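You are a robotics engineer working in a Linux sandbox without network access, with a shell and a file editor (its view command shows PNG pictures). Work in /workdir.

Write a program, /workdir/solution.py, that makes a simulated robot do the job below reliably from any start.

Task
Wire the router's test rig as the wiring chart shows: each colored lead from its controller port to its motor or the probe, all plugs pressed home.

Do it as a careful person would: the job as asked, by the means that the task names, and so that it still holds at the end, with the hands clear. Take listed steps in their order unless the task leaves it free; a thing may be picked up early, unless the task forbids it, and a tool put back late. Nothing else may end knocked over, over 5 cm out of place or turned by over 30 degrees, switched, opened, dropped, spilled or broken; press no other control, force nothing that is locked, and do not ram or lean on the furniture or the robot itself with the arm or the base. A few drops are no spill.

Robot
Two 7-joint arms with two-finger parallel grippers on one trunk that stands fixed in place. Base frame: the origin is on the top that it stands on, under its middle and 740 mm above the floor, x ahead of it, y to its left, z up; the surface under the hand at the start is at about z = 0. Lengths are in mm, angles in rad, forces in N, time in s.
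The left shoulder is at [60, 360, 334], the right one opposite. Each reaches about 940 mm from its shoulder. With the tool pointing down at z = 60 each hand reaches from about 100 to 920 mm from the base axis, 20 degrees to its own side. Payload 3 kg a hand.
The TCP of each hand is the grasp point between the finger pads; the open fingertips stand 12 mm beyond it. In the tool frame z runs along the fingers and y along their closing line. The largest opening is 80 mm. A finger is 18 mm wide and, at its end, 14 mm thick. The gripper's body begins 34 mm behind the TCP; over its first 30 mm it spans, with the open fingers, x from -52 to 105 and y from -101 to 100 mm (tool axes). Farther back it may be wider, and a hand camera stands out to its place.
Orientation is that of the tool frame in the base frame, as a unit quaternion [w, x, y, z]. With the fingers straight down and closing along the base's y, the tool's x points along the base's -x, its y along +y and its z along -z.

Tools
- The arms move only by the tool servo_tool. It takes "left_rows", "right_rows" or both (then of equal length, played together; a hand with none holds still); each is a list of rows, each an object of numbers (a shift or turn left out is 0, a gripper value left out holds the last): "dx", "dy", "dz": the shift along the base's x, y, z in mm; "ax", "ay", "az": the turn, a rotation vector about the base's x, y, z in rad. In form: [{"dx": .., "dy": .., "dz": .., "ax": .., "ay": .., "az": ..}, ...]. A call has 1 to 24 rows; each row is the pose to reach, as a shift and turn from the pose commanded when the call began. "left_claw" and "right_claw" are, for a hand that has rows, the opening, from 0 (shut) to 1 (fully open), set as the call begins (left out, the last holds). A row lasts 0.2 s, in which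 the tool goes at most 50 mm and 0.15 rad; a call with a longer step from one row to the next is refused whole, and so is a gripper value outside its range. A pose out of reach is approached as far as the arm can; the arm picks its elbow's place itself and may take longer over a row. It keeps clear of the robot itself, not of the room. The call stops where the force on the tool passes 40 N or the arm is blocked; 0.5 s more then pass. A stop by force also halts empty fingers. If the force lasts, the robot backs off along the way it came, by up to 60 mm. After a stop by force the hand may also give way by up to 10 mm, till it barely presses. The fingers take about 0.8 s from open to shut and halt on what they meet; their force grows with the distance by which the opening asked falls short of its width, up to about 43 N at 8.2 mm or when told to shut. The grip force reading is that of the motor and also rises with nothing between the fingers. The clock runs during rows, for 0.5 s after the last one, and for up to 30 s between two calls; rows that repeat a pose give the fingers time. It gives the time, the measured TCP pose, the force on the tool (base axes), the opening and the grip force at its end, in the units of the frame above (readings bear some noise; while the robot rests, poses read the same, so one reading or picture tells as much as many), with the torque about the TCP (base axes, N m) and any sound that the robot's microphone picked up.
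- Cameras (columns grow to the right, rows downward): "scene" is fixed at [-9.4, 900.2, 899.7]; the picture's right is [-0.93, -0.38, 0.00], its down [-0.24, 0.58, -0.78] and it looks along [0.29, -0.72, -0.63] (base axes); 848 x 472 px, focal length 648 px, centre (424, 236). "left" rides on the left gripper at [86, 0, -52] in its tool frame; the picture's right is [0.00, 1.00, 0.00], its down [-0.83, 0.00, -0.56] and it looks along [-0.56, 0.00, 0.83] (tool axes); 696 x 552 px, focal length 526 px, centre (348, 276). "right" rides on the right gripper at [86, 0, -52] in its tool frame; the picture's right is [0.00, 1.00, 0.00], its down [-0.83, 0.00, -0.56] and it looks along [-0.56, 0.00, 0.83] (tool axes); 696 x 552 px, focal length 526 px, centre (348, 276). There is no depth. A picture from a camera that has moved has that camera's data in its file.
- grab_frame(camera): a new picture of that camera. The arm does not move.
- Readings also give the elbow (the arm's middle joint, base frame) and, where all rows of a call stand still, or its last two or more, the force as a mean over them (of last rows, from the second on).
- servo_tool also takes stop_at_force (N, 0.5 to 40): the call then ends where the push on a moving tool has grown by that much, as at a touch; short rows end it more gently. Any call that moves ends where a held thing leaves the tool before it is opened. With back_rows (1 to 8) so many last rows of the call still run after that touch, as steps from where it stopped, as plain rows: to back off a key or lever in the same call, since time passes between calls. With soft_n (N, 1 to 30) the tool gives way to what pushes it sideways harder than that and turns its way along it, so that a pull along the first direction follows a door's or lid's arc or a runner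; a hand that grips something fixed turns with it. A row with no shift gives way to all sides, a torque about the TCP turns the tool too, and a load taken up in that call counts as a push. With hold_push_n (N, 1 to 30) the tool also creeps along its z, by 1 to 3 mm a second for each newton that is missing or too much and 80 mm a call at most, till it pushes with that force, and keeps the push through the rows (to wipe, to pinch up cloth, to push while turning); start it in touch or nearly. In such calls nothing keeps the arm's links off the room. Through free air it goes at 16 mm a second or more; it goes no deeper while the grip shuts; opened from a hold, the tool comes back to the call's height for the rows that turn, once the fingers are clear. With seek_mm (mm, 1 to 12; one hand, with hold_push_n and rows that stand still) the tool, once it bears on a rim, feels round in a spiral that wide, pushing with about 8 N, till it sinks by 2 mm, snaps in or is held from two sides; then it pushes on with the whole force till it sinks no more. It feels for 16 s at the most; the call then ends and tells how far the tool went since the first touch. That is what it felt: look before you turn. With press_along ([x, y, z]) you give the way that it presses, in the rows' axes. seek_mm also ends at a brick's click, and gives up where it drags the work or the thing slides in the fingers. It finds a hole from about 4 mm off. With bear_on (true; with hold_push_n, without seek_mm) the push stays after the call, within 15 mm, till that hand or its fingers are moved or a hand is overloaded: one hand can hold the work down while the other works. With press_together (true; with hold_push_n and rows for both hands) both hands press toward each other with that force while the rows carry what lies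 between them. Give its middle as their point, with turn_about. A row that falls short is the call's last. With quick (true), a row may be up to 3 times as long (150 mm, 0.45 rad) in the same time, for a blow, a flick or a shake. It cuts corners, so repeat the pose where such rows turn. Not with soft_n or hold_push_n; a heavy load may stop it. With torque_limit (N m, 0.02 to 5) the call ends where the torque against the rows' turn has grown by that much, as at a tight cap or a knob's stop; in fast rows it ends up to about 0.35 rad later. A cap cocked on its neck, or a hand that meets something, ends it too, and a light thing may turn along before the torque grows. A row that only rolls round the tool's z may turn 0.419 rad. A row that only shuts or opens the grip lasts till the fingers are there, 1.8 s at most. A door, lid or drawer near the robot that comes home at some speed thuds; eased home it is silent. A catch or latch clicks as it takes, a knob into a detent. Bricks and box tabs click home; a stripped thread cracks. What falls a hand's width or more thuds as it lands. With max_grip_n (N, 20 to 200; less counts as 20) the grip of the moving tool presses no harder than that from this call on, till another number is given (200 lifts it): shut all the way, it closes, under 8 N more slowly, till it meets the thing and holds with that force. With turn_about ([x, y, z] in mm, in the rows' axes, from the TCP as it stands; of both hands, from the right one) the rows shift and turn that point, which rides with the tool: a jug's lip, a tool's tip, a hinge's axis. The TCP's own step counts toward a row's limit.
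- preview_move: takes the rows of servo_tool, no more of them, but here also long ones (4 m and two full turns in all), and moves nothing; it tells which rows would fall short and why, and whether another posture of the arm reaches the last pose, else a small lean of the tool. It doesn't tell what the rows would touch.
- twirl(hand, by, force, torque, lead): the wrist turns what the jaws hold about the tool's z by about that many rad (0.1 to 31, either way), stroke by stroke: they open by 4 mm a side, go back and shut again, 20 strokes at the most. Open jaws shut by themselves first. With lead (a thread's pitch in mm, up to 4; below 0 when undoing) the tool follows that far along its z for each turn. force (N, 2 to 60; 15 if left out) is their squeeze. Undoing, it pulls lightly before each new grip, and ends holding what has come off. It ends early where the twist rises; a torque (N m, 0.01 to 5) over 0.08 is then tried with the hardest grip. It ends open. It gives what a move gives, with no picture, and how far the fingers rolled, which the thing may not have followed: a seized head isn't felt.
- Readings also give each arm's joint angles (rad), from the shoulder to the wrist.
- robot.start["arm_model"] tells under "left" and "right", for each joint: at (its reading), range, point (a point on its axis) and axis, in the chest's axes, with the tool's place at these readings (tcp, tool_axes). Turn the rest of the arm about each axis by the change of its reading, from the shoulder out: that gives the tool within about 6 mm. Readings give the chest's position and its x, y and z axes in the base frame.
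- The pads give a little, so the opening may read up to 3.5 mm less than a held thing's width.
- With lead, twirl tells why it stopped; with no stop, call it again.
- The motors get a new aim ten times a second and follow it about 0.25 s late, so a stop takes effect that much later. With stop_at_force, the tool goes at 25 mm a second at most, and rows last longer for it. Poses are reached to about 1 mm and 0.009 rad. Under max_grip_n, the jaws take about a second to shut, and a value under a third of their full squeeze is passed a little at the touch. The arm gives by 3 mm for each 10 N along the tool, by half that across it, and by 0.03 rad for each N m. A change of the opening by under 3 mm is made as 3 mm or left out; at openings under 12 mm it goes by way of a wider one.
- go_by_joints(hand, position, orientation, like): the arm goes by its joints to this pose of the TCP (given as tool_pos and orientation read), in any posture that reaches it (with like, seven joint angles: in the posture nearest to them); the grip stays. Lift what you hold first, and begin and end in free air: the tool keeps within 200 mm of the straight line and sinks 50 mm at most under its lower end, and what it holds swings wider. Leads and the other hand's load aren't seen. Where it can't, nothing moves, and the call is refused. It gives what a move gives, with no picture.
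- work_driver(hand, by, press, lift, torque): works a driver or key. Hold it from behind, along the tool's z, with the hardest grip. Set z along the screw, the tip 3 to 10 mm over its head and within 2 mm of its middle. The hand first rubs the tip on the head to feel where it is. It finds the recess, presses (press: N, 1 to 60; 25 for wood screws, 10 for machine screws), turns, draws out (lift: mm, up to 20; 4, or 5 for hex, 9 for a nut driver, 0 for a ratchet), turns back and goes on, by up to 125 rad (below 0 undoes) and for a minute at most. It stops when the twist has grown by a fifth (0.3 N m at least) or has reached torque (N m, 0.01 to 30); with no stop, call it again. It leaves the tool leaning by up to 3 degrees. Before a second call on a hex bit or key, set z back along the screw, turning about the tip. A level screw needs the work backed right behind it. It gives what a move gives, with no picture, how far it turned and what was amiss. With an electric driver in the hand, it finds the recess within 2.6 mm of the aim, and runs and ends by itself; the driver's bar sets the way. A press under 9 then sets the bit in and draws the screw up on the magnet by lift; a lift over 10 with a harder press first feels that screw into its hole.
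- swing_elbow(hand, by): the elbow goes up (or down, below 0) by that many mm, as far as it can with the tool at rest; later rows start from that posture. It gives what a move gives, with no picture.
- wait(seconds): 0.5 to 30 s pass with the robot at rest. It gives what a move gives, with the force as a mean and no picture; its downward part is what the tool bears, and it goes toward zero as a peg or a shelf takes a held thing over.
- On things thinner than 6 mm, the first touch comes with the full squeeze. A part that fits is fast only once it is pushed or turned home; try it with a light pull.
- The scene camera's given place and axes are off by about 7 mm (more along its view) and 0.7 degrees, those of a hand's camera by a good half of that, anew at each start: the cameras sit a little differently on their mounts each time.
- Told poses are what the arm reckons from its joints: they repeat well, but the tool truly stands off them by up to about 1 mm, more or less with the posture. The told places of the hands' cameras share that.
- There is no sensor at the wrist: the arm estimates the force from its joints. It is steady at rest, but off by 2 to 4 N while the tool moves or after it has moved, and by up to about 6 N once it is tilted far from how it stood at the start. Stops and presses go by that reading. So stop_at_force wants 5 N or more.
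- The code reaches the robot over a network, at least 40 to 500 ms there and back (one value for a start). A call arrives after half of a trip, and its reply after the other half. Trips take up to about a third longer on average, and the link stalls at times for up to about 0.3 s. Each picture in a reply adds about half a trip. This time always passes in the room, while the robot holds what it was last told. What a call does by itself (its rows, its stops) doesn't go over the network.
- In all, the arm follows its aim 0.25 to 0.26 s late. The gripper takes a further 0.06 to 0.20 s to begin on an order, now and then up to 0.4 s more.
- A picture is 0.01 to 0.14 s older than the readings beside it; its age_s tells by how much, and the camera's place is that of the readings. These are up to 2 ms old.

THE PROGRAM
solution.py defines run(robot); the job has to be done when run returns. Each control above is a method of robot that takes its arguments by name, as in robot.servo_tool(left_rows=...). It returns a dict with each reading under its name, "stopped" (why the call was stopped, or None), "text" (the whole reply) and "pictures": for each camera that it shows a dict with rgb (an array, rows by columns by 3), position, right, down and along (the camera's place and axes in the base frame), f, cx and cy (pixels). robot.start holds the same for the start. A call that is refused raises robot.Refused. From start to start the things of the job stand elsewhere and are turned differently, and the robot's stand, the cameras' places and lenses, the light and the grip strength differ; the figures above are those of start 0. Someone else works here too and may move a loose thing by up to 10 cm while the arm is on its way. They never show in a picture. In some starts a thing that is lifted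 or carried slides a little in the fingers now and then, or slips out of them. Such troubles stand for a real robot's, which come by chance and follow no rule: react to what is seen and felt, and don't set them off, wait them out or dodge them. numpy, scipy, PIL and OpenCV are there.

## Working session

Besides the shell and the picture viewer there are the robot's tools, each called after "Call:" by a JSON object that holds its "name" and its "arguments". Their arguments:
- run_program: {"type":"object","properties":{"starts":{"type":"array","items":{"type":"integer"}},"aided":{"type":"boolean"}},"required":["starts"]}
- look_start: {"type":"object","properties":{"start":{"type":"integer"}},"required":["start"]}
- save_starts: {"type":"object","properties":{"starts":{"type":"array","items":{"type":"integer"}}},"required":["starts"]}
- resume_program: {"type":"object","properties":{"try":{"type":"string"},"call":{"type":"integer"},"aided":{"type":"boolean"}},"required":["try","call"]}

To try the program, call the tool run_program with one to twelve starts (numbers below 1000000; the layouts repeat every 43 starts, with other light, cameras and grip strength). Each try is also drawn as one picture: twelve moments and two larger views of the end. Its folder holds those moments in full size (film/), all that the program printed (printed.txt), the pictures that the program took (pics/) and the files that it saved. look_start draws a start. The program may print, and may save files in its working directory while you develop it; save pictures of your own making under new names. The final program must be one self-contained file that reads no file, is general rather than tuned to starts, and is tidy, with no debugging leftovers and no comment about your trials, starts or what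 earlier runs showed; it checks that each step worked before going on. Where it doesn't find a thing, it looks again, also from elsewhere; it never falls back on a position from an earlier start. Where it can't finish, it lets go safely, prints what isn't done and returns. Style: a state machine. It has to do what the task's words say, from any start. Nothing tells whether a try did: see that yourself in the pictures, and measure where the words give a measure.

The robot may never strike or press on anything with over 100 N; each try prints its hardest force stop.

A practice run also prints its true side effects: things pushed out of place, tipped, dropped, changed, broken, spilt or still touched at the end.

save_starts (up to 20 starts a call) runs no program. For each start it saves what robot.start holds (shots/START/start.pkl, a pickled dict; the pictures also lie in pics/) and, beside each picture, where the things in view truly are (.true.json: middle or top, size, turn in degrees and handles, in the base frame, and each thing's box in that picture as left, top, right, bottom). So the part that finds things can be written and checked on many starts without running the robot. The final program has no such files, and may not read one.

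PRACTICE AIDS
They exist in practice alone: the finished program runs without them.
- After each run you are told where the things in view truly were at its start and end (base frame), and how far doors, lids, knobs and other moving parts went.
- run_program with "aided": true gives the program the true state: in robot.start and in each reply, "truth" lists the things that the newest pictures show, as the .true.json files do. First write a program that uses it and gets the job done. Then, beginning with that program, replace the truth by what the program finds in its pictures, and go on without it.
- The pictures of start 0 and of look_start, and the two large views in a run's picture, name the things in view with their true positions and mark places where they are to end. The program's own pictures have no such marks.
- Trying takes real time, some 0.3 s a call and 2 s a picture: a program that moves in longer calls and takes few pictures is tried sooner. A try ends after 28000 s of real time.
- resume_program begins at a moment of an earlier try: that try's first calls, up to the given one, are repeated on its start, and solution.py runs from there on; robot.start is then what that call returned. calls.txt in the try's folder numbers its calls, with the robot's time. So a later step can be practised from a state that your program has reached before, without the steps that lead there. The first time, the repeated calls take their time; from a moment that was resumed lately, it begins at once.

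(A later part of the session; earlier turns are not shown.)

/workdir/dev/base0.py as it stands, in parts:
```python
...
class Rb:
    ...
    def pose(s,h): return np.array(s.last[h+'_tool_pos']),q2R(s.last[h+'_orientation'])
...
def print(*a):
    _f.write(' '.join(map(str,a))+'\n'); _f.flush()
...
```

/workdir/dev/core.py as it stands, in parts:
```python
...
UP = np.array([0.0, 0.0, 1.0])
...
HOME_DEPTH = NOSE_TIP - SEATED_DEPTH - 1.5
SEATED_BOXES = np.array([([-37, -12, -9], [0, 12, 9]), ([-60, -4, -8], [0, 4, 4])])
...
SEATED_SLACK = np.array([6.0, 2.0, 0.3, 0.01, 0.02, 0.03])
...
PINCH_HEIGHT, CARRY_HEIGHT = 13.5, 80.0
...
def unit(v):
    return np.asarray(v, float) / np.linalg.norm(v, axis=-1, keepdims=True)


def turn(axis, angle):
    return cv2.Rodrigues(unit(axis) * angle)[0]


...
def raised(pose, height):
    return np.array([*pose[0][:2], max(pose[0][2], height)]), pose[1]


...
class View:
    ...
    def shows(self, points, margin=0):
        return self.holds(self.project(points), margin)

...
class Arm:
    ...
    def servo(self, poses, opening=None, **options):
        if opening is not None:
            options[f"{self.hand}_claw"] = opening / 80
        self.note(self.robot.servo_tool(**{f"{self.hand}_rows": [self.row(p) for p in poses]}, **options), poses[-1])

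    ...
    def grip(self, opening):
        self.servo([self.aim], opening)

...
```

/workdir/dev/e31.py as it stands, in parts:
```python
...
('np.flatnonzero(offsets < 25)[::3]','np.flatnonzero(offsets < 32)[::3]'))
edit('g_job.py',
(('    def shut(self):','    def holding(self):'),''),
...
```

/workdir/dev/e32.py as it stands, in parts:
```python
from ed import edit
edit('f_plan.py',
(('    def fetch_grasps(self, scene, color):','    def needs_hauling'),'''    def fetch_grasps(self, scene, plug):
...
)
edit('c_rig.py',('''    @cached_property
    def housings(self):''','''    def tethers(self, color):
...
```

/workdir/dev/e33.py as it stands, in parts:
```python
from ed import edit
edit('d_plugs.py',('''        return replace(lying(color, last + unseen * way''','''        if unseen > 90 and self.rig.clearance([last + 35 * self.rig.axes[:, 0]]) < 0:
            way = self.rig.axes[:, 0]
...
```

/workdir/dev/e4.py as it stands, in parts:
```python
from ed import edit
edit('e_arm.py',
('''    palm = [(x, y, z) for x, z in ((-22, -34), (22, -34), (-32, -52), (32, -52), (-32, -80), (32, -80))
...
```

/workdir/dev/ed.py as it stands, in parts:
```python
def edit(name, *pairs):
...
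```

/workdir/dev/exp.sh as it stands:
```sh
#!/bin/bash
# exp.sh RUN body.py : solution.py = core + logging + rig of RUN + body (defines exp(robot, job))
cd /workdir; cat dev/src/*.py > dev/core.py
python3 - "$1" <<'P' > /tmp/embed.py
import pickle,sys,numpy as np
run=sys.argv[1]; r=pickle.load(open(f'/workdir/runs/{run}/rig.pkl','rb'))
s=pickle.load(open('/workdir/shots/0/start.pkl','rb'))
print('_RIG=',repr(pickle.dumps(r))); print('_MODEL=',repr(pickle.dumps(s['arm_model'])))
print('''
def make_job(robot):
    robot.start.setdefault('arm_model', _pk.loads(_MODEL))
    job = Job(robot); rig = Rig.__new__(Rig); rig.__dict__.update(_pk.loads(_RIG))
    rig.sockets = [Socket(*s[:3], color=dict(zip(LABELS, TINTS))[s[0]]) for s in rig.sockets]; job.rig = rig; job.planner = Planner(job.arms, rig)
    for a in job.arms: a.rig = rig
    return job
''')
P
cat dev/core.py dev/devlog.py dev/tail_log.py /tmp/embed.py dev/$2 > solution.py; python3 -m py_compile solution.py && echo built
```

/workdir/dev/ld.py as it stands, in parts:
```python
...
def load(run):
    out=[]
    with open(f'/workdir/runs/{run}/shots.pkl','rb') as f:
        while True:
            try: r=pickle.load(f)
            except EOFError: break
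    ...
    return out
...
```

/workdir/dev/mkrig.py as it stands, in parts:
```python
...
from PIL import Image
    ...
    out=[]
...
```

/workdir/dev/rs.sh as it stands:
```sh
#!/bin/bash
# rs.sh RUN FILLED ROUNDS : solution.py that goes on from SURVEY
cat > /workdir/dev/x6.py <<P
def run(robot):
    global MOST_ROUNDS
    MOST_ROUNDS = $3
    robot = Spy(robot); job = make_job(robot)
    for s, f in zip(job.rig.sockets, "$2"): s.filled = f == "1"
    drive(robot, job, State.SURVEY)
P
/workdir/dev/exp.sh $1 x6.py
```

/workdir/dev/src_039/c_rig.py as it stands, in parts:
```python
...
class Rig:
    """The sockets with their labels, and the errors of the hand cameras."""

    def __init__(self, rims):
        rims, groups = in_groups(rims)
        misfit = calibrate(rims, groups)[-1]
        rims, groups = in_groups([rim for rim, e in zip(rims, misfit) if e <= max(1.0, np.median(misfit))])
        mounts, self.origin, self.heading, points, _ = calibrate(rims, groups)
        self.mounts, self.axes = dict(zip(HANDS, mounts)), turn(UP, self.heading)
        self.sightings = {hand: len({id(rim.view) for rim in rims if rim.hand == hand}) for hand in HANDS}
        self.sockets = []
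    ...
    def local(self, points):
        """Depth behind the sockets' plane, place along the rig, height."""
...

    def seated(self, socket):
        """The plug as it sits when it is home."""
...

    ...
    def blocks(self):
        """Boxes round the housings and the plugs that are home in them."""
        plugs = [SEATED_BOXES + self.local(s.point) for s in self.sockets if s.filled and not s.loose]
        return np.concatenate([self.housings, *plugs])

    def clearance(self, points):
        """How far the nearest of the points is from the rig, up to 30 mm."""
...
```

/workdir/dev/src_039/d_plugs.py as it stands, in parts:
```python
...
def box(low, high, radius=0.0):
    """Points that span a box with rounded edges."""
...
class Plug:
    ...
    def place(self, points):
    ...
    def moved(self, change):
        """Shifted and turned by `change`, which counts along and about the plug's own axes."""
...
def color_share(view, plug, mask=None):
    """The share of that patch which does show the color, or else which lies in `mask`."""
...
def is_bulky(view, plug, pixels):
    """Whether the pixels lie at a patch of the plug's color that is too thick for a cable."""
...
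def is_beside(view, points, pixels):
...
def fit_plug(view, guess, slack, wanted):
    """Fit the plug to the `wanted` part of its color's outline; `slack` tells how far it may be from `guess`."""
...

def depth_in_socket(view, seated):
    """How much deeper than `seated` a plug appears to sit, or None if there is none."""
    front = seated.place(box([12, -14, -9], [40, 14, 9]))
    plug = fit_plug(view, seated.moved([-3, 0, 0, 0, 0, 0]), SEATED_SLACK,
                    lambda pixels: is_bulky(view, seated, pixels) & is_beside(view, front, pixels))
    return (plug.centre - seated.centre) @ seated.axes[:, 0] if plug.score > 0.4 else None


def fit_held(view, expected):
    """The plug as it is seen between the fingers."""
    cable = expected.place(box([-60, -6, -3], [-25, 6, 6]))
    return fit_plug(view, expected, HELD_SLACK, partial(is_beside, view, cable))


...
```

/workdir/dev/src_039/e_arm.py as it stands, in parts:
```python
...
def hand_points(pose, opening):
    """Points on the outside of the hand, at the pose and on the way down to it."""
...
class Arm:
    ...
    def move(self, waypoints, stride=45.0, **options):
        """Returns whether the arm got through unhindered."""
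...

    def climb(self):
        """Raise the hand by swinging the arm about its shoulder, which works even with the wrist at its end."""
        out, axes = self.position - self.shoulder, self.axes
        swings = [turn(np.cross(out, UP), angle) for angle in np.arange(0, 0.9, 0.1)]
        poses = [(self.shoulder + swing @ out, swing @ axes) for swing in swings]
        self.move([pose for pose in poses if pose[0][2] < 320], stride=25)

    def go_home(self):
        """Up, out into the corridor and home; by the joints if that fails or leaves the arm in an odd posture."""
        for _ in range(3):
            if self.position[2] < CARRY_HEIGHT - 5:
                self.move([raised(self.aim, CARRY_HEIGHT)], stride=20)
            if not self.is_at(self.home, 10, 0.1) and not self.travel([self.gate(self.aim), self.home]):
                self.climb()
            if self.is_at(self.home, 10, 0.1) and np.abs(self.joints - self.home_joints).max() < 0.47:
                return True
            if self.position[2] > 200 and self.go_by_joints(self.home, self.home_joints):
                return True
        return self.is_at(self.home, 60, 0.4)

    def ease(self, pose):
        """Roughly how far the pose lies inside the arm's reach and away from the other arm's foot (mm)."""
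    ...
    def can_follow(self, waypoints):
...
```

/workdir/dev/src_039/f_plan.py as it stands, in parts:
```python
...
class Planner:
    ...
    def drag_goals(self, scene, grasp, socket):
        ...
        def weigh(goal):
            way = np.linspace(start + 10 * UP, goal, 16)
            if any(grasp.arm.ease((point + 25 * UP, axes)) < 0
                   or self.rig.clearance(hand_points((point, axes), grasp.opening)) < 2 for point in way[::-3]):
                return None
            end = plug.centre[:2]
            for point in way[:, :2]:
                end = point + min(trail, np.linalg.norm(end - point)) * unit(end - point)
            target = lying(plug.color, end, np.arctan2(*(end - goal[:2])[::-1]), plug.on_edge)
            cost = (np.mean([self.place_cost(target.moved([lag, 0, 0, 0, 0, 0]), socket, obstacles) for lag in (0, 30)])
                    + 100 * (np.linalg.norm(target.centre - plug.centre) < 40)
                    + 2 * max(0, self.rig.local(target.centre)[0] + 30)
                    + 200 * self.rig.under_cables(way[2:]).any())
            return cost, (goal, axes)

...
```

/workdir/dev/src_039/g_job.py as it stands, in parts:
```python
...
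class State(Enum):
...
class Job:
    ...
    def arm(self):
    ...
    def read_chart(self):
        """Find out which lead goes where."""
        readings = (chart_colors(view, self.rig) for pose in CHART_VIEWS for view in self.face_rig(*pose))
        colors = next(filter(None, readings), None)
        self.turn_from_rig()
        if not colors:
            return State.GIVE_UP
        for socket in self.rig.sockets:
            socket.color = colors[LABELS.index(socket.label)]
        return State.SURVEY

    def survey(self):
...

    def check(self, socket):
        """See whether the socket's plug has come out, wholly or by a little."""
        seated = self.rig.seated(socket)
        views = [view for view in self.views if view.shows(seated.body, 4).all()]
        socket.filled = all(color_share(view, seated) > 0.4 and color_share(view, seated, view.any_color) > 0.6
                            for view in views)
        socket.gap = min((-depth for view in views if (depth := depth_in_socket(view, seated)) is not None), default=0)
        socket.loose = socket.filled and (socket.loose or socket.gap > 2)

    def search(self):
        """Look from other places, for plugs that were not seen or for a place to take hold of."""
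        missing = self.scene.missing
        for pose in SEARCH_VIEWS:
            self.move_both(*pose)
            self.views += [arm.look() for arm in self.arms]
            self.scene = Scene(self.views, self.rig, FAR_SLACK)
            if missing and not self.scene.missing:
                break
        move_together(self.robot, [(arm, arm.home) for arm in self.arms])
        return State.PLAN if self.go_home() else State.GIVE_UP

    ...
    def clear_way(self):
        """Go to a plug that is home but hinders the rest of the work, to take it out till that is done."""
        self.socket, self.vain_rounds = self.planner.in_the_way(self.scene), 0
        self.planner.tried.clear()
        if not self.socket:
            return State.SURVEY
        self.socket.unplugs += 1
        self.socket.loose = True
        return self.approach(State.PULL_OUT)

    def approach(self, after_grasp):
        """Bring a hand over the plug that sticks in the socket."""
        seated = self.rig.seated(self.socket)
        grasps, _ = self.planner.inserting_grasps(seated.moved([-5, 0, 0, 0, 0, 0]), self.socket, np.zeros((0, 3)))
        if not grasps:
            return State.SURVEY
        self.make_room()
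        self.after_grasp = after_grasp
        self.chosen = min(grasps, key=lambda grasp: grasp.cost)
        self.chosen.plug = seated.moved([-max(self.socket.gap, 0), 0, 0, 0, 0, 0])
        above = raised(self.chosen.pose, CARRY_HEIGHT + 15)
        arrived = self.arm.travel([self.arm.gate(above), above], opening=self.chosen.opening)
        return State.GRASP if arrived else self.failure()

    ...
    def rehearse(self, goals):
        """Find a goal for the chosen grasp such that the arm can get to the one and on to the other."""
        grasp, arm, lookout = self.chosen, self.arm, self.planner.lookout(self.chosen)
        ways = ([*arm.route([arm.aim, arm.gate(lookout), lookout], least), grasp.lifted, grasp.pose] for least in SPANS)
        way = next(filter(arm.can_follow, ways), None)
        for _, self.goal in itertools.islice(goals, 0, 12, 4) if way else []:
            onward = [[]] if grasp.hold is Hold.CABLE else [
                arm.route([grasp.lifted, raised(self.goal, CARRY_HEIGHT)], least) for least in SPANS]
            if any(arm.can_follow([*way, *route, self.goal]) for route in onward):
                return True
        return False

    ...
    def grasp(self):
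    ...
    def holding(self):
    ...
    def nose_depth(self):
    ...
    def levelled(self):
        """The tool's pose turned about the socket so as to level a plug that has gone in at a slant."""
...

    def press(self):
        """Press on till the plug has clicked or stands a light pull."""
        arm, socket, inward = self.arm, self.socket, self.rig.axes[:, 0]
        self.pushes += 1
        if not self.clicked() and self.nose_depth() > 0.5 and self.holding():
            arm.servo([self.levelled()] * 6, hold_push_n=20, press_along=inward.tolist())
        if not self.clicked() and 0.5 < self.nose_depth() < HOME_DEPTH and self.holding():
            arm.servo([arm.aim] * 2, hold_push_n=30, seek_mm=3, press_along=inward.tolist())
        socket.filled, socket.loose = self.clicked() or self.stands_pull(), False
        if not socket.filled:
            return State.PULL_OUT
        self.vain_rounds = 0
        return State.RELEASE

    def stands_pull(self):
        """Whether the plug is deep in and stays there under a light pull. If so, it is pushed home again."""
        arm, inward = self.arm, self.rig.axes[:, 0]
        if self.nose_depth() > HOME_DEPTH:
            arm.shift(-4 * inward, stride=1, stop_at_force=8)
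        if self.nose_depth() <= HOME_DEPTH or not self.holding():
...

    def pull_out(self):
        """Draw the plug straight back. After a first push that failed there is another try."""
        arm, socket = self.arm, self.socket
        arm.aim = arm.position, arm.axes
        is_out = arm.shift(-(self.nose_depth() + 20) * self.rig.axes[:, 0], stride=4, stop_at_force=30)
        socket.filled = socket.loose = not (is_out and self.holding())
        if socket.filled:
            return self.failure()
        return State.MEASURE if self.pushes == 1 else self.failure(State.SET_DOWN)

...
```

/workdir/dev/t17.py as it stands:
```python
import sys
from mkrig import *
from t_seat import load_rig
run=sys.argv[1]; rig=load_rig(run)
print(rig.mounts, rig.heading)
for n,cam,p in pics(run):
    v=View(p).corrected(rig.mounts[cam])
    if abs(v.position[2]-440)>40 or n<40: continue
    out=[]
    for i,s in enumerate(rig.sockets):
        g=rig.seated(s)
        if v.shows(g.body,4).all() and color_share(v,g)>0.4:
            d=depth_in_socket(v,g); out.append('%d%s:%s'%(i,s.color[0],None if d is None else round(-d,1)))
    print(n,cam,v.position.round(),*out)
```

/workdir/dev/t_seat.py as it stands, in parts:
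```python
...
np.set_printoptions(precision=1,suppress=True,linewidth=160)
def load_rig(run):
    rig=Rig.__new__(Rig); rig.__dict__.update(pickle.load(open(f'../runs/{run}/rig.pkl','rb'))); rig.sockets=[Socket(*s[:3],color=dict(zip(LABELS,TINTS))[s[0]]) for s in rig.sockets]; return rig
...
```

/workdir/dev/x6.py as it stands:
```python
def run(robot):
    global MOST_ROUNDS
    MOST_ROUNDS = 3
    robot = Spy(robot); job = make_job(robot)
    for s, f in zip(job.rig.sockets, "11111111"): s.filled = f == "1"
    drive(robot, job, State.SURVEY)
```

```bash
cd /workdir/dev; cat > t20.py <<'EOF'
import pickle,numpy as np,collections
rows=pickle.load(open('gaps.pkl','rb'))
def ev(name,bias):
    S=collections.defaultdict(dict)
    for run,n,cam,D in rows:
        g=[d for d,_ in D.values() if d is not None]; b=bias(g)
        for i,(d,t) in D.items():
            if d is not None: S[(run,n if cam=='left' else n-1,i)][cam]=(d-b,t)
    G=[(min(x for x,_ in v.values()),list(v.values())[0][1],k) for k,v in S.items()]
    home=np.array([g for g,t,k in G if t<=1]); 
    print(name,len(home),'home: mean %.2f sd %.2f'%(home.mean(),home.std()),'max',np.sort(home)[-6:].round(1),[ (k[0],k[2]) for g,t,k in sorted(G,key=lambda x:-x[0]) if t<=1][:6])
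    print('   out:',[(round(g,1),t) for g,t,k in G if t>1])
ev('abs',lambda g:0)
ev('med00',lambda g:np.median([-0.7,-0.7,*g]))
ev('med0',lambda g:np.median([-0.7,*g]))
print('none',sum(d is None for *_,D in rows for d,_ in D.values()),sum(len(D) for *_,D in rows))
print([(r,n,c,i,t) for r,n,c,D in rows for i,(d,t) in D.items() if t>1 and d is None])
EOF
python3 t20.py
```

```text
abs 3243 home: mean -1.05 sd 0.88 max [2.5 2.6 3.2 4.7 4.9 6.1] [('037_start139', 2), ('032_start72', 2), ('037_start139', 2), ('037_start139', 2), ('037_start139', 2), ('037_start139', 2)]
   out: [(np.float64(1.5), 2.0), (np.float64(1.5), 2.0), (np.float64(1.1), 2.0), (np.float64(-0.1), 2.0), (np.float64(0.1), 2.0), (np.float64(0.9), 2.0), (np.float64(1.4), 3.0), (np.float64(1.5), 3.0), (np.float64(1.8), 3.0), (np.float64(0.8), 2.0), (np.float64(4.4), 5.0), (np.float64(4.7), 5.0), (np.float64(4.9), 5.0), (np.float64(4.5), 5.0), (np.float64(4.8), 5.0), (np.float64(4.5), 5.0), (np.float64(5.0), 5.0), (np.float64(4.7), 5.0), (np.float64(4.1), 5.0), (np.float64(5.0), 5.0), (np.float64(5.3), 5.0), (np.float64(5.4), 5.0), (np.float64(-0.0), 2.0), (np.float64(0.5), 2.0), (np.float64(0.9), 3.0), (np.float64(2.0), 4.0), (np.float64(4.5), 5.0)]
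med00 3243 home: mean -0.13 sd 0.44 max [3.6 3.6 4.1 5.7 6.  7.3] [('037_start139', 2), ('032_start72', 2), ('037_start139', 2), ('037_start139', 2), ('037_start139', 2), ('037_start139', 2)]
   out: [(np.float64(1.6), 2.0), (np.float64(1.7), 2.0), (np.float64(1.6), 2.0), (np.float64(0.8), 2.0), (np.float64(0.9), 2.0), (np.float64(1.6), 2.0), (np.float64(2.4), 3.0), (np.float64(2.4), 3.0), (np.float64(2.5), 3.0), (np.float64(1.6), 2.0), (np.float64(5.1), 5.0), (np.float64(5.4), 5.0), (np.float64(5.6), 5.0), (np.float64(5.0), 5.0), (np.float64(5.3), 5.0), (np.float64(5.1), 5.0), (np.float64(5.6), 5.0), (np.float64(5.4), 5.0), (np.float64(4.9), 5.0), (np.float64(5.6), 5.0), (np.float64(5.7), 5.0), (np.float64(6.0), 5.0), (np.float64(1.1), 2.0), (np.float64(1.7), 2.0), (np.float64(1.9), 3.0), (np.float64(3.2), 4.0), (np.float64(5.2), 5.0)]
med0 3243 home: mean -0.07 sd 0.37 max [3.9 3.9 4.3 6.1 6.2 7.6] [('037_start139', 2), ('032_start72', 2), ('037_start139', 2), ('037_start139', 2), ('037_start139', 2), ('037_start139', 2)]
   out: [(np.float64(1.5), 2.0), (np.float64(1.6), 2.0), (np.float64(1.5), 2.0), (np.float64(0.9), 2.0), (np.float64(1.1), 2.0), (np.float64(1.8), 2.0), (np.float64(2.5), 3.0), (np.float64(2.5), 3.0), (np.float64(2.7), 3.0), (np.float64(1.6), 2.0), (np.float64(5.1), 5.0), (np.float64(5.3), 5.0), (np.float64(5.4), 5.0), (np.float64(4.9), 5.0), (np.float64(5.1), 5.0), (np.float64(5.0), 5.0), (np.float64(5.5), 5.0), (np.float64(5.4), 5.0), (np.float64(4.9), 5.0), (np.float64(5.5), 5.0), (np.float64(5.7), 5.0), (np.float64(5.8), 5.0), (np.float64(1.4), 2.0), (np.float64(2.0), 2.0), (np.float64(2.3), 3.0), (np.float64(3.6), 4.0), (np.float64(5.0), 5.0)]
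none 0 4717
[]
```

```bash
cd /workdir/dev; for r in 040_start81 040_start88; do python3 mkrig.py $r > /dev/null; python3 t17.py $r | cut -c1-150; done
```

```text
{'left': array([ 5. ,  3.8, -1.2, -0.9,  1.2, -2.7]), 'right': array([ 4.3, -1.9,  1.6, -6. , -2.5,  1.6])} -7.761287930995338e-05
40 left [482. 394. 451.]
41 right [ 487. -402.  444.]
81 left [483. 395. 452.]
82 right [ 487. -402.  444.]
125 left [483. 394. 451.]
126 right [ 487. -402.  444.] 3b:-0.3
167 left [482. 395. 451.]
168 right [ 486. -402.  444.] 2y:0.1 3b:-0.2
204 left [483. 394. 452.]
205 right [ 487. -402.  444.] 1y:0.1 2y:-0.0 3b:-0.3
237 left [482. 394. 451.]
238 right [ 486. -402.  444.] 1y:0.2 2y:0.5 3b:-0.1
274 left [482. 394. 451.] 5r:0.8
275 right [ 486. -403.  444.] 1y:-0.0 2y:-0.1 3b:-0.5 5r:-0.5
312 left [482. 394. 452.] 5r:1.0 6b:1.2
313 right [ 487. -401.  444.] 1y:0.1 2y:0.0 3b:-0.3 5r:-0.3
346 left [482. 394. 451.] 5r:1.0 6b:1.1
347 right [ 487. -402.  444.] 0r:0.4 1y:0.1 2y:0.2 3b:-0.2 5r:-0.2
373 left [481. 395. 451.] 5r:0.6 6b:0.6
374 right [ 487. -402.  444.] 0r:0.3 1y:0.0 2y:1.4 3b:-0.2 5r:-0.3
404 left [483. 395. 451.] 4g:0.5 5r:0.5 6b:0.6
405 right [ 487. -403.  444.] 0r:0.1 1y:-0.1 2y:1.5 3b:-0.3 4g:-0.4 5r:-0.4
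432 left [482. 395. 451.] 4g:1.0 5r:0.9 6b:1.0
433 right [ 487. -402.  444.] 0r:0.3 1y:-0.1 2y:1.5 3b:-0.3 4g:-0.3 5r:-0.4
454 left [482. 394. 451.] 4g:0.8 5r:0.8 6b:0.9
455 right [ 487. -402.  444.] 0r:0.3 1y:0.1 2y:1.6 3b:-0.1 4g:-0.2 5r:-0.2
475 left [482. 393. 451.] 4g:0.7 5r:0.7 6b:0.7
476 right [ 486. -402.  444.] 0r:0.3 1y:0.1 2y:1.6 3b:-0.1 4g:-0.2 5r:-0.3
502 left [483. 394. 451.] 4g:0.7 5r:0.7 6b:0.7
503 right [ 486. -402.  444.] 0r:0.2 1y:0.0 2y:1.4 3b:-0.4 4g:-0.3 5r:-0.4
530 left [482. 394. 450.] 4g:0.7 5r:0.8 6b:0.8 7g:0.5
531 right [ 486. -402.  444.] 0r:0.2 1y:0.0 2y:1.5 3b:-0.1 4g:-0.2 5r:-0.3
{'left': array([-1.9,  0.1, -4.2, -5.1, -0.6, -2.6]), 'right': array([ 3.1, -1.1, 11. , -3.8, -7.2, -0.3])} 0.0010165611050316835
40 left [487. 402. 450.]
41 right [ 483. -399.  436.]
72 left [487. 402. 451.] 5r:-0.1
73 right [ 483. -399.  436.] 5r:-0.6
104 left [487. 402. 451.] 5r:0.2
105 right [ 483. -399.  436.] 5r:-0.4
138 left [487. 403. 450.] 5r:-0.2
139 right [ 483. -398.  436.] 3b:-0.8 5r:-0.8
171 left [487. 402. 451.] 5r:-0.2
172 right [ 483. -398.  436.] 2y:-0.6 3b:-1.2 5r:-0.9
200 left [487. 402. 450.] 5r:-0.3 6b:-0.6
201 right [ 483. -398.  436.] 2y:0.2 3b:-0.3 5r:0.0
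231 left [487. 402. 451.] 5r:-0.4 6b:-0.7
232 right [ 482. -398.  436.] 1y:-0.6 2y:-0.3 3b:-0.9 5r:-0.6
259 left [487. 402. 451.] 5r:-0.3 6b:-0.5
260 right [ 483. -398.  436.] 0r:-0.9 1y:-0.6 2y:-0.4 3b:-0.8 5r:-0.5
292 left [486. 402. 452.] 5r:-0.1 6b:-0.4
293 right [ 483. -398.  437.] 0r:-0.7 1y:-0.6 2y:-0.4 3b:-0.8 5r:-0.6
322 left [488. 402. 451.] 4g:1.4 5r:0.0 6b:-0.5
323 right [ 483. -399.  437.] 0r:-0.8 1y:-0.6 2y:-0.3 3b:-0.7 4g:0.8 5r:-0.6
357 left [487. 403. 450.] 4g:1.6 5r:0.2 6b:-0.3
358 right [ 482. -399.  436.] 0r:-1.1 1y:-0.8 2y:-0.7 3b:-1.0 4g:0.3 5r:-0.8
385 left [486. 402. 450.] 4g:1.6 5r:0.2 6b:-0.3 7g:-0.6
386 right [ 483. -399.  435.] 0r:-0.8 1y:-0.5 2y:-0.2 3b:-0.7 4g:0.7 5r:-0.5
```

```bash
cd /workdir/dev; cat >> t20.py <<'EOF'
print()
seen={}
for run,n,cam,D in rows:
    for i,(d,t) in D.items(): seen.setdefault((run,i),[]).append(t)
first=collections.Counter((i in(1,2),v[0]) for (r,i),v in seen.items()); last=collections.Counter((i in(1,2),v[-1]) for (r,i),v in seen.items())
print(sorted(first.items())); print(sorted(last.items()))
print([(r,i,list(dict.fromkeys(v))) for (r,i),v in seen.items() if max(v)>=2])
S=collections.defaultdict(dict)
for run,n,cam,D in rows:
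    g=[d for d,_ in D.values()]; b=np.median([-0.7,-0.7,*g])
    for i,(d,t) in D.items(): S[(run,n if cam=='left' else n-1,i)][cam]=(d-b,t)
G=[(min(x for x,_ in v.values()),list(v.values())[0][1],k) for k,v in S.items()]
for t0 in (0,1):
  for th in (1.0,1.2,1.5,2): print(t0,th,len({(k[0],k[2]) for g,t,k in G if t==t0 and g>th}),'of',len({(k[0],k[2]) for g,t,k in G if t==t0}))
EOF
python3 t20.py | tail -12
```

```text
[((False, 0.0), 279), ((False, 1.0), 2), ((False, 5.0), 2), ((True, 0.0), 89), ((True, 1.0), 7)]
[((False, 0.0), 278), ((False, 1.0), 3), ((False, 2.0), 1), ((False, 5.0), 1), ((True, 0.0), 87), ((True, 1.0), 9)]
[('032_start46', 3, [0.0, 2.0]), ('032_start76', 2, [0.0, 2.0, 3.0, 1.0]), ('033_start148', 3, [5.0]), ('037_start139', 2, [0.0, 1.0, 2.0, 3.0, 4.0]), ('039_start68', 4, [5.0, 0.0])]
0 1.0 5 of 369
0 1.2 4 of 369
0 1.5 3 of 369
0 2 2 of 369
1 1.0 1 of 14
1 1.2 1 of 14
1 1.5 1 of 14
1 2 1 of 14
```

```bash
cd /workdir/dev; python3 - <<'EOF'
from ed import edit
edit('c_rig.py',
('''    """The sockets with their labels, and the errors of the hand cameras."""
''','''    """The sockets with their labels, and the errors of the hand cameras. The `handled` socket's plug is no obstacle."""
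    handled = None
'''),
('''        """Boxes round the housings and the plugs that are home in them."""
        plugs = [SEATED_BOXES + self.local(s.point) for s in self.sockets if s.filled and not s.loose]
''','''        """Boxes round the housings and the plugs that stick in them."""
        plugs = [SEATED_BOXES + self.local(s.point) for s in self.sockets if s.filled and s is not self.handled]
'''))
edit('d_plugs.py',
(('def depth_in_socket','def fit_held'),'''def is_plugged(view, seated):
    """Whether the plug shows in its socket, if partly under another lead."""
    return color_share(view, seated) > 0.4 and color_share(view, seated, view.any_color) > 0.6


def seat_gaps(view, seated):
    """How far each plug sticks out beyond its `seated` pose. What most of them share is the camera's error."""
    gaps = {}
    for socket, plug in seated.items():
        front = plug.place(box([12, -14, -9], [40, 14, 9]))
        seen = fit_plug(view, plug.moved([-3, 0, 0, 0, 0, 0]), SEATED_SLACK,
                        lambda pixels: is_bulky(view, plug, pixels) & is_beside(view, front, pixels))
        if seen.score > 0.4:
            gaps[socket] = (plug.centre - seen.centre) @ plug.axes[:, 0]
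    return {socket: gap - np.median([0, 0, *gaps.values()]) for socket, gap in gaps.items()}


'''))
edit('g_job.py',
('''        for socket in self.rig.sockets:
            if socket.filled:
                self.check(socket)
        self.scene''','''        self.rig.handled = None
        self.check_seats()
        self.scene'''),
(('    def check(self, socket):','    def search(self):'),'''    def check_seats(self):
        """See which plugs have come out, wholly or by a little. Once all are in, even a small gap counts."""
        rig, readings = self.rig, []
        for view in self.views:
            shown = {s: rig.seated(s) for s in rig.sockets if s.filled and view.shows(rig.seated(s).body, 4).all()}
            readings.append(seat_gaps(view, shown))
            for socket, plug in shown.items():
                socket.filled = is_plugged(view, plug)
        all_in = all(socket.filled for socket in rig.sockets)
        for socket in rig.sockets:
            socket.gap = min((gaps[socket] for gaps in readings if socket in gaps), default=0)
            most = 1.2 if all_in and not socket.reseats else 3.0
            socket.loose = socket.filled and (socket.loose or socket.gap > most)

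'''),
('''        self.socket.unplugs += 1
        self.socket.loose = True
''','''        self.socket.unplugs += 1
'''),
('''        seated = self.rig.seated(self.socket)
        grasps, _ =''','''        seated, self.rig.handled = self.rig.seated(self.socket), self.socket
        grasps, _ ='''),
('''            if any(arm.can_follow([*way, *route, self.goal]) for route in onward):
''','''            if any(arm.can_follow([*way, *route, self.goal, raised(self.goal, CARRY_HEIGHT)]) for route in onward):
'''),
('''        """Find a goal for the chosen grasp such that the arm can get to the one and on to the other."""
''','''        """Find a goal for the chosen grasp such that the arm can get to the one, on to the other and up again."""
'''))
edit('e_arm.py',
(('    def climb(self):','    def go_home'),'''    def climb(self):
        """Raise the hand from a cramped posture: swing the arm about its shoulder, unfolded a little if need be."""
        def way(more):
            poses = [(self.shoulder + swing @ (out + more * unit(out * [1, 1, 0])), swing @ self.axes)
                     for swing in (turn(np.cross(out, UP), angle) for angle in np.arange(0, 0.9, 0.1))]
            return [pose for pose in poses if pose[0][2] < 320]

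        out = self.position - self.shoulder
        ways = [poses for poses in map(way, (0, 35, 70))
                if all(self.rig.clearance(hand_points(pose, self.width)) > 0 for pose in poses)]
        self.move(next(filter(self.can_follow, filter(None, ways)), way(0)), stride=25)

'''))
edit('f_plan.py',
('''            if any(grasp.arm.ease((point + 25 * UP, axes)) < 0
''','''            if any(min(grasp.arm.ease((point + rise * UP, axes)) for rise in (25, 60)) < 0
'''))
EOF
grep -n "depth_in_socket" *.py src/*.py | cut -c1-80; awk 'length > 120 {print FILENAME": "FNR": "length": "$0}' src/*.py; ./rs.sh 040_start73 11011111 6
```

```text
core.py:671:def depth_in_socket(view, seated):
core.py:1557:        socket.gap = min((-depth for view in views if (depth := dep
e30.py:6:        depths = {hand: depth for hand, view in views.items() if (depth
e31.py:2:edit('d_plugs.py',('''def depth_in_socket(view, seated):''','''def on_c
e31.py:11:def depth_in_socket(view, seated):'''))
t12.py:14:            ds=[depth_in_socket(v,g) for v in vs]
t17.py:13:            d=depth_in_socket(v,g); out.append('%d%s:%s'%(i,s.color[0]
t18.py:19:                d=depth_in_socket(v,g)
t19.py:12:                d=depth_in_socket(v,g)
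t6.py:8:            d=depth_in_socket(v,p); out.append('%s d=%s c=%.2f'%(s.color
t8.py:15:            ds=[depth_in_socket(v,g) for v in vs]
t_plan.py:10:    for s in rig.sockets: s.filled=any(depth_in_socket(v,rig.seated
t_seat2.py:11:                d=depth_in_socket(v,g); D.setdefault((i,r['cam'][0
built
```

```bash
cd /workdir/dev; python3 - <<'EOF'
from ed import edit
edit('e_arm.py',
('''                if all(self.rig.clearance(hand_points(pose, self.width)) > 0 for pose in poses)]
        self.move(next(filter(self.can_follow, filter(None, ways)), way(0)), stride=25)
''','''                if poses and all(self.rig.clearance(hand_points(pose, self.width)) > 0 for pose in poses)]
        self.move(next(filter(self.can_follow, ways), way(0)), stride=25)
'''))
edit('c_rig.py',
('''    """The sockets with their labels, and the errors of the hand cameras. The `handled` socket's plug is no obstacle."""
''','''    """The sockets with their labels, and the errors of the hand cameras.

    The plug in the `handled` socket is the one that a hand goes for, so it does not count as an obstacle.
    """
'''))
s=open('t_seat.py').read()
s=s.replace("def load_rig(run):","def depth_in_socket(v,g):\n    d=seat_gaps(v,{0:g}); return -d[0] if d else None\ndef load_rig(run):")
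open('t_seat.py','w').write(s)
EOF
./rs.sh 040_start73 11011111 6
```

```text
built
```

Call:
{"name": "resume_program", "arguments": {"try": "040_start73", "call": 455, "aided": true}}

```text
start 73: the program ran to its end; ended at 764 s after 40 calls; force stops 0; side effects: none; picture: runs/043_start73/film.png
truly, at the start (base frame, mm): green lead middle [234.0, -51.0, 4.0]; green plug middle [254.0, 255.0, 8.0], turned -2.0 degrees; green plug middle [214.0, -358.0, 8.0], turned 176.0 degrees; yellow lead middle [246.0, 62.0, 3.0]; yellow plug middle [200.0, 360.0, 7.0], turned -2.0 degrees; yellow plug middle [296.0, -236.0, 7.0], turned -172.0 degrees; red lead middle [357.0, -80.0, 3.0]; red plug middle [323.0, 225.0, 8.0], turned 6.0 degrees; red plug middle [390.0, -386.0, 8.0], turned -174.0 degrees; blue lead middle [371.0, -20.0, 4.0]; blue plug middle [419.0, 281.0, 8.0], turned -9.0 degrees; blue plug middle [325.0, -319.0, 8.0], turned -179.0 degrees; wiring chart middle [713.0, 43.0, 133.0], turned -89.0 degrees
truly, at the end (base frame, mm): green lead middle [313.0, 254.0, 22.0]; green plug middle [458.0, 405.0, 46.0], turned -89.0 degrees; green plug middle [458.0, 96.0, 46.0], turned -90.0 degrees; yellow lead middle [319.0, -121.0, 21.0]; yellow plug middle [457.0, -8.0, 47.0], turned -89.0 degrees; yellow plug middle [457.0, -140.0, 46.0], turned -89.0 degrees; red lead middle [338.0, -57.0, 19.0]; red plug middle [458.0, 148.0, 46.0], turned -89.0 degrees; red plug middle [458.0, -265.0, 46.0], turned -91.0 degrees; blue lead middle [310.0, 170.0, 17.0]; blue plug middle [458.0, 280.0, 46.0], turned -90.0 degrees; blue plug middle [458.0, 44.0, 46.0], turned -89.0 degrees
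 yS+ | t=764.2 real 97
```

Call:
{"name": "resume_program", "arguments": {"try": "040_start73", "call": 432, "aided": true}}

```text
start 73: the program ran to its end; ended at 769 s after 58 calls; force stops 0; side effects: none; picture: runs/044_start73/film.png
truly, at the start (base frame, mm): green lead middle [234.0, -51.0, 4.0]; green plug middle [254.0, 255.0, 8.0], turned -2.0 degrees; green plug middle [214.0, -358.0, 8.0], turned 176.0 degrees; yellow lead middle [246.0, 62.0, 3.0]; yellow plug middle [200.0, 360.0, 7.0], turned -2.0 degrees; yellow plug middle [296.0, -236.0, 7.0], turned -172.0 degrees; red lead middle [357.0, -80.0, 3.0]; red plug middle [323.0, 225.0, 8.0], turned 6.0 degrees; red plug middle [390.0, -386.0, 8.0], turned -174.0 degrees; blue lead middle [371.0, -20.0, 4.0]; blue plug middle [419.0, 281.0, 8.0], turned -9.0 degrees; blue plug middle [325.0, -319.0, 8.0], turned -179.0 degrees; wiring chart middle [713.0, 43.0, 133.0], turned -89.0 degrees
truly, at the end (base frame, mm): green lead middle [313.0, 254.0, 22.0]; green plug middle [458.0, 405.0, 46.0], turned -89.0 degrees; green plug middle [458.0, 96.0, 46.0], turned -90.0 degrees; yellow lead middle [313.0, -110.0, 20.0]; yellow plug middle [458.0, -7.0, 46.0], turned -92.0 degrees; yellow plug middle [457.0, -140.0, 46.0], turned -89.0 degrees; red lead middle [338.0, -57.0, 19.0]; red plug middle [458.0, 148.0, 46.0], turned -89.0 degrees; red plug middle [458.0, -265.0, 46.0], turned -91.0 degrees; blue lead middle [310.0, 170.0, 17.0]; blue plug middle [458.0, 280.0, 46.0], turned -90.0 degrees; blue plug middle [458.0, 44.0, 46.0], turned -89.0 degrees
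 yC ySx+ | t=768.9 real 209
```

```bash
cd /workdir/dev; tail -3 ../runs/040_start81/calls.txt ../runs/040_start88/calls.txt; ./rs.sh 040_start81 11111111 6
```

```text
builttail: option used in invalid context -- 3
```

Call:
{"name": "resume_program", "arguments": {"try": "040_start81", "call": 479, "aided": true}}

```text
start 81: the program ran to its end; ended at 763 s after 20 calls; force stops 0; side effects: none; picture: runs/045_start81/film.png
truly, at the start (base frame, mm): green lead middle [237.0, -72.0, 3.0]; green plug middle [232.0, -380.0, 8.0], turned 179.0 degrees; yellow lead middle [300.0, -18.0, 3.0]; yellow plug middle [320.0, -325.0, 7.0], turned -176.0 degrees; red lead middle [446.0, -207.0, 3.0]; red plug middle [455.0, 101.0, 8.0], turned -2.0 degrees; red plug middle [438.0, -515.0, 8.0], turned 178.0 degrees; blue lead middle [366.0, -35.0, 3.0]; blue plug middle [336.0, 272.0, 8.0], turned 6.0 degrees; blue plug middle [397.0, -341.0, 8.0], turned -174.0 degrees; wiring chart middle [729.0, -78.0, 133.0], turned -89.0 degrees
truly, at the end (base frame, mm): green lead middle [313.0, 101.0, 21.0]; green plug middle [458.0, 255.0, 46.0], turned -90.0 degrees; green plug middle [458.0, -54.0, 46.0], turned -91.0 degrees; yellow lead middle [309.0, -187.0, 20.0]; yellow plug middle [458.0, -158.0, 46.0], turned -90.0 degrees; yellow plug middle [458.0, -290.0, 46.0], turned -90.0 degrees; red lead middle [338.0, -207.0, 19.0]; red plug middle [458.0, -2.0, 46.0], turned -90.0 degrees; red plug middle [458.0, -415.0, 46.0], turned -90.0 degrees; blue lead middle [309.0, 15.0, 19.0]; blue plug middle [458.0, 130.0, 47.0], turned -90.0 degrees; blue plug middle [458.0, -106.0, 46.0], turned -90.0 degrees
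 RESEAT(yc)@5+ | t=763.1 real 1018
```

```bash
cd /workdir/dev; cut -c1-250 ../runs/$(ls ../runs | tail -1)/log.txt; ./rs.sh 040_start88 11111111 6
```

```text
== SURVEY call 0
   #1 pic left
   #2 pic right
  scene  filled 11111111
  truth g(458,255,46 h0 t90) g(458,-54,46 h-1 t89) y(456,-156,46 h-4 t90) y(458,-290,46 h0 t90) r(458,-2,46 h0 t89) r(458,-415,46 h0 t89) b(458,130,47 h0 t88) b(458,-106,46 h0 t90)
== RESEAT call 2
   #3 servo t=739.8 l n=6 [400.4, 620.9, 400.2] F [2.0, 0.4, -1.1] w 40.6 j [0.1, -0.6, -0.6, 2.4, -0.4, 1.2, -2.8]   
   #3 servo t=739.8 r n=6 [400.2, -619.9, 400.4] F [0.3, 0.3, 1.6] w 32.0 j [-0.3, -0.5, -0.3, 2.4, -0.2, 1.1, -3.0]   
   #5 servo t=744.1 r n=17 [449.1, -157.2, 94.5] F [0.0, -0.4, 0.3] w 27.2 j [0.1, 0.2, 0.3, 2.6, -0.8, 0.2, -2.0]   
== GRASP call 5
   #6 servo t=744.9 r n=1 [449.9, -157.7, 94.6] F [1.1, 0.3, 0.3] w 27.2 j [0.1, 0.2, 0.3, 2.6, -0.8, 0.2, -2.0]   
   #7 servo t=746.5 r n=5 [449.4, -157.9, 69.9] F [0.2, -0.2, 0.1] w 27.2 j [0.1, 0.3, 0.2, 2.6, -1.0, 0.1, -1.9] {'stop_at_force': 12}  
   #8 servo t=748.2 r n=6 [449.1, -158.0, 54.7] F [0.8, 0.2, 0.5] w 27.2 j [0.2, 0.3, 0.1, 2.6, -1.1, 0.1, -1.8] {'stop_at_force': 6}  
   #9 servo t=749.4 r n=1 [449.1, -157.9, 54.7] F [0.6, 0.3, 0.5] w 13.4 j [0.2, 0.3, 0.1, 2.6, -1.1, 0.1, -1.8]   
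== PRESS call 9
   #10 servo t=751.2 r n=6 [450.8, -157.8, 54.7] F [-19.6, -1.1, 6.3] w 13.4 j [0.2, 0.3, 0.1, 2.6, -1.0, 0.1, -1.8] {'hold_push_n': 20}  
   #11 servo t=752.8 r n=5 [450.7, -157.7, 54.6] F [-10.7, -1.0, 4.1] w 13.4 j [0.2, 0.3, 0.1, 2.6, -1.1, 0.1, -1.8] {'stop_at_force': 8}  
   #12 servo t=754.2 r n=4 [450.8, -157.8, 54.7] F [-19.9, -1.2, 6.3] w 13.4 j [0.2, 0.3, 0.1, 2.6, -1.0, 0.1, -1.8] {'hold_push_n': 18}  
  depth 9.2
== RELEASE call 12
   #13 servo t=755.6 r n=1 [450.7, -157.8, 54.6] F [1.5, -0.1, 0.4] w 27.5 j [0.2, 0.3, 0.1, 2.6, -1.0, 0.1, -1.8]   
   #14 servo t=756.7 r n=3 [438.2, -158.1, 79.4] F [0.1, 0.3, -0.1] w 27.5 j [0.1, 0.2, 0.2, 2.6, -1.0, 0.1, -1.9]   
== SURVEY call 14
   #16 servo t=760.2 r n=14 [414.6, -375.3, 380.0] F [-0.1, 1.0, 0.0] w 27.5 j [0.1, -0.8, -0.3, 2.7, 0.2, 1.0, -3.3]   
   #18 servo t=763.1 l n=11 [415.6, 374.9, 380.8] F [1.8, 0.9, 0.6] w 40.6 j [0.4, -0.9, -0.6, 2.7, -0.1, 1.0, -3.1]   
   #19 pic left
   #20 pic right
  scene  filled 11111111
  truth g(458,255,46 h0 t90) g(458,-54,46 h-1 t89) y(458,-158,46 h0 t91) y(458,-290,46 h0 t90) r(458,-2,46 h0 t89) r(458,-415,46 h0 t89) b(458,130,47 h0 t89) b(458,-106,46 h0 t90)
TRAIL  RESEAT(yc)@5+ | t=763.1 real 1018
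built
```

Call:
{"name": "resume_program", "arguments": {"try": "040_start88", "call": 340, "aided": true}}

```text
start 88: the program ran to its end; ended at 543 s after 2 calls; force stops 0; side effects: none; picture: runs/046_start88/film.png
truly, at the start (base frame, mm): green lead middle [226.0, -105.0, 3.0]; green plug middle [238.0, -413.0, 8.0], turned -178.0 degrees; yellow lead middle [315.0, 52.0, 3.0]; yellow plug middle [347.0, 358.0, 7.0], turned -6.0 degrees; yellow plug middle [284.0, -254.0, 7.0], turned 174.0 degrees; red lead middle [342.0, -158.0, 3.0]; red plug middle [355.0, 150.0, 8.0], turned -2.0 degrees; red plug middle [331.0, -466.0, 8.0], turned 178.0 degrees; blue lead middle [451.0, 35.0, 3.0]; blue plug middle [468.0, 342.0, 8.0], turned -3.0 degrees; blue plug middle [435.0, -273.0, 8.0], turned 177.0 degrees; wiring chart middle [725.0, -82.0, 133.0], turned -92.0 degrees; calculator middle [680.0, 480.0, 10.0], turned -102.0 degrees
truly, at the end (base frame, mm): green lead middle [312.0, 101.0, 22.0]; green plug middle [458.0, 255.0, 46.0], turned -90.0 degrees; green plug middle [456.0, -54.0, 47.0], turned -91.0 degrees; yellow lead middle [311.0, -186.0, 20.0]; yellow plug middle [458.0, -158.0, 46.0], turned -90.0 degrees; yellow plug middle [458.0, -290.0, 46.0], turned -90.0 degrees; red lead middle [338.0, -205.0, 20.0]; red plug middle [458.0, -3.0, 46.0], turned -89.0 degrees; red plug middle [458.0, -415.0, 46.0], turned -90.0 degrees; blue lead middle [311.0, 24.0, 18.0]; blue plug middle [458.0, 130.0, 46.0], turned -90.0 degrees; blue plug middle [458.0, -106.0, 46.0], turned -90.0 degrees
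 | t=542.7 real 738
```

```bash
cd /workdir/dev; cut -c1-250 ../runs/$(ls ../runs | tail -1)/log.txt
```

```text
== SURVEY call 0
   #1 pic left
   #2 pic right
  scene  filled 11111111
  truth g(458,255,46 h0 t90) g(456,-54,47 h-1 t88) y(458,-158,46 h0 t90) y(458,-290,46 h0 t90) r(458,-3,46 h1 t89) r(458,-415,46 h0 t90) b(458,130,46 h0 t90) b(458,-106,46 h0 t89)
TRAIL  | t=542.7 real 738
```

```bash
cd /workdir/dev; cat > t21.py <<'EOF'
import pickle,numpy as np,collections
rows=pickle.load(open('gaps.pkl','rb'))
for agg in (min,np.mean):
    S=collections.defaultdict(dict)
    for run,n,cam,D in rows:
        if len(D)<4: continue
        g=[d for d,_ in D.values()]; b=np.median([0,0,*g])
        for i,(d,t) in D.items(): S[(run,n if cam=='left' else n-1,i)][cam]=(d-b,t)
    G=[(agg([x for x,_ in v.values()]),list(v.values())[0][1],k) for k,v in S.items()]
    for th in (.8,1.0,1.2): print(agg.__name__,th,[(t0,len({(k[0],k[2]) for g,t,k in G if t==t0 and g>th}),len({(k[0],k[2]) for g,t,k in G if t==t0})) for t0 in (0,1,2,3)])
    print([round(g,1) for g,t,k in G if t==2])
EOF
python3 t21.py
python3 - <<'EOF'
from ed import edit
edit('g_job.py',
(('    def press(self):','    def pull_out(self):'),'''    def press(self):
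        """Press the plug home. One that has gone deep in without a click is pressed again, with a fresh grip."""
        arm, socket, inward = self.arm, self.socket, self.rig.axes[:, 0].tolist()
        self.pushes += 1
        clicked = self.clicked()
        if self.nose_depth() > 0.5 and self.holding():
            arm.servo([arm.aim] * 4 if clicked else [self.levelled()] * 6, hold_push_n=20, press_along=inward)
            clicked |= self.clicked()
        if not clicked and 0.5 < self.nose_depth() < HOME_DEPTH and self.holding():
            arm.servo([arm.aim] * 2, hold_push_n=30, seek_mm=3, press_along=inward)
            clicked = self.clicked()
        socket.loose = not (clicked or socket.filled)
        socket.filled = clicked or (self.nose_depth() > HOME_DEPTH and self.holding())
        if not socket.filled:
            return State.PULL_OUT
        self.vain_rounds = 0
        return State.RELEASE

'''))
EOF
```

```text
min 0.8 [(0, 6, 368), (1, 1, 14), (2, 3, 3), (3, 2, 2)]
min 1.0 [(0, 4, 368), (1, 1, 14), (2, 3, 3), (3, 2, 2)]
min 1.2 [(0, 4, 368), (1, 1, 14), (2, 3, 3), (3, 2, 2)]
[np.float64(1.5), np.float64(1.6), np.float64(1.5), np.float64(0.8), np.float64(0.9), np.float64(1.6), np.float64(1.2), np.float64(1.1), np.float64(1.7)]
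mean 0.8 [(0, 7, 368), (1, 1, 14), (2, 3, 3), (3, 2, 2)]
mean 1.0 [(0, 5, 368), (1, 1, 14), (2, 3, 3), (3, 2, 2)]
mean 1.2 [(0, 5, 368), (1, 1, 14), (2, 3, 3), (3, 2, 2)]
[np.float64(1.5), np.float64(1.7), np.float64(1.5), np.float64(0.8), np.float64(0.9), np.float64(1.6), np.float64(1.2), np.float64(1.1), np.float64(1.7)]
```

```bash
cd /workdir/dev; sed -i 's/most = 1.2 if all_in/most = 1.0 if all_in/' src/g_job.py; ./build.sh log
```

```text
built 1907
```

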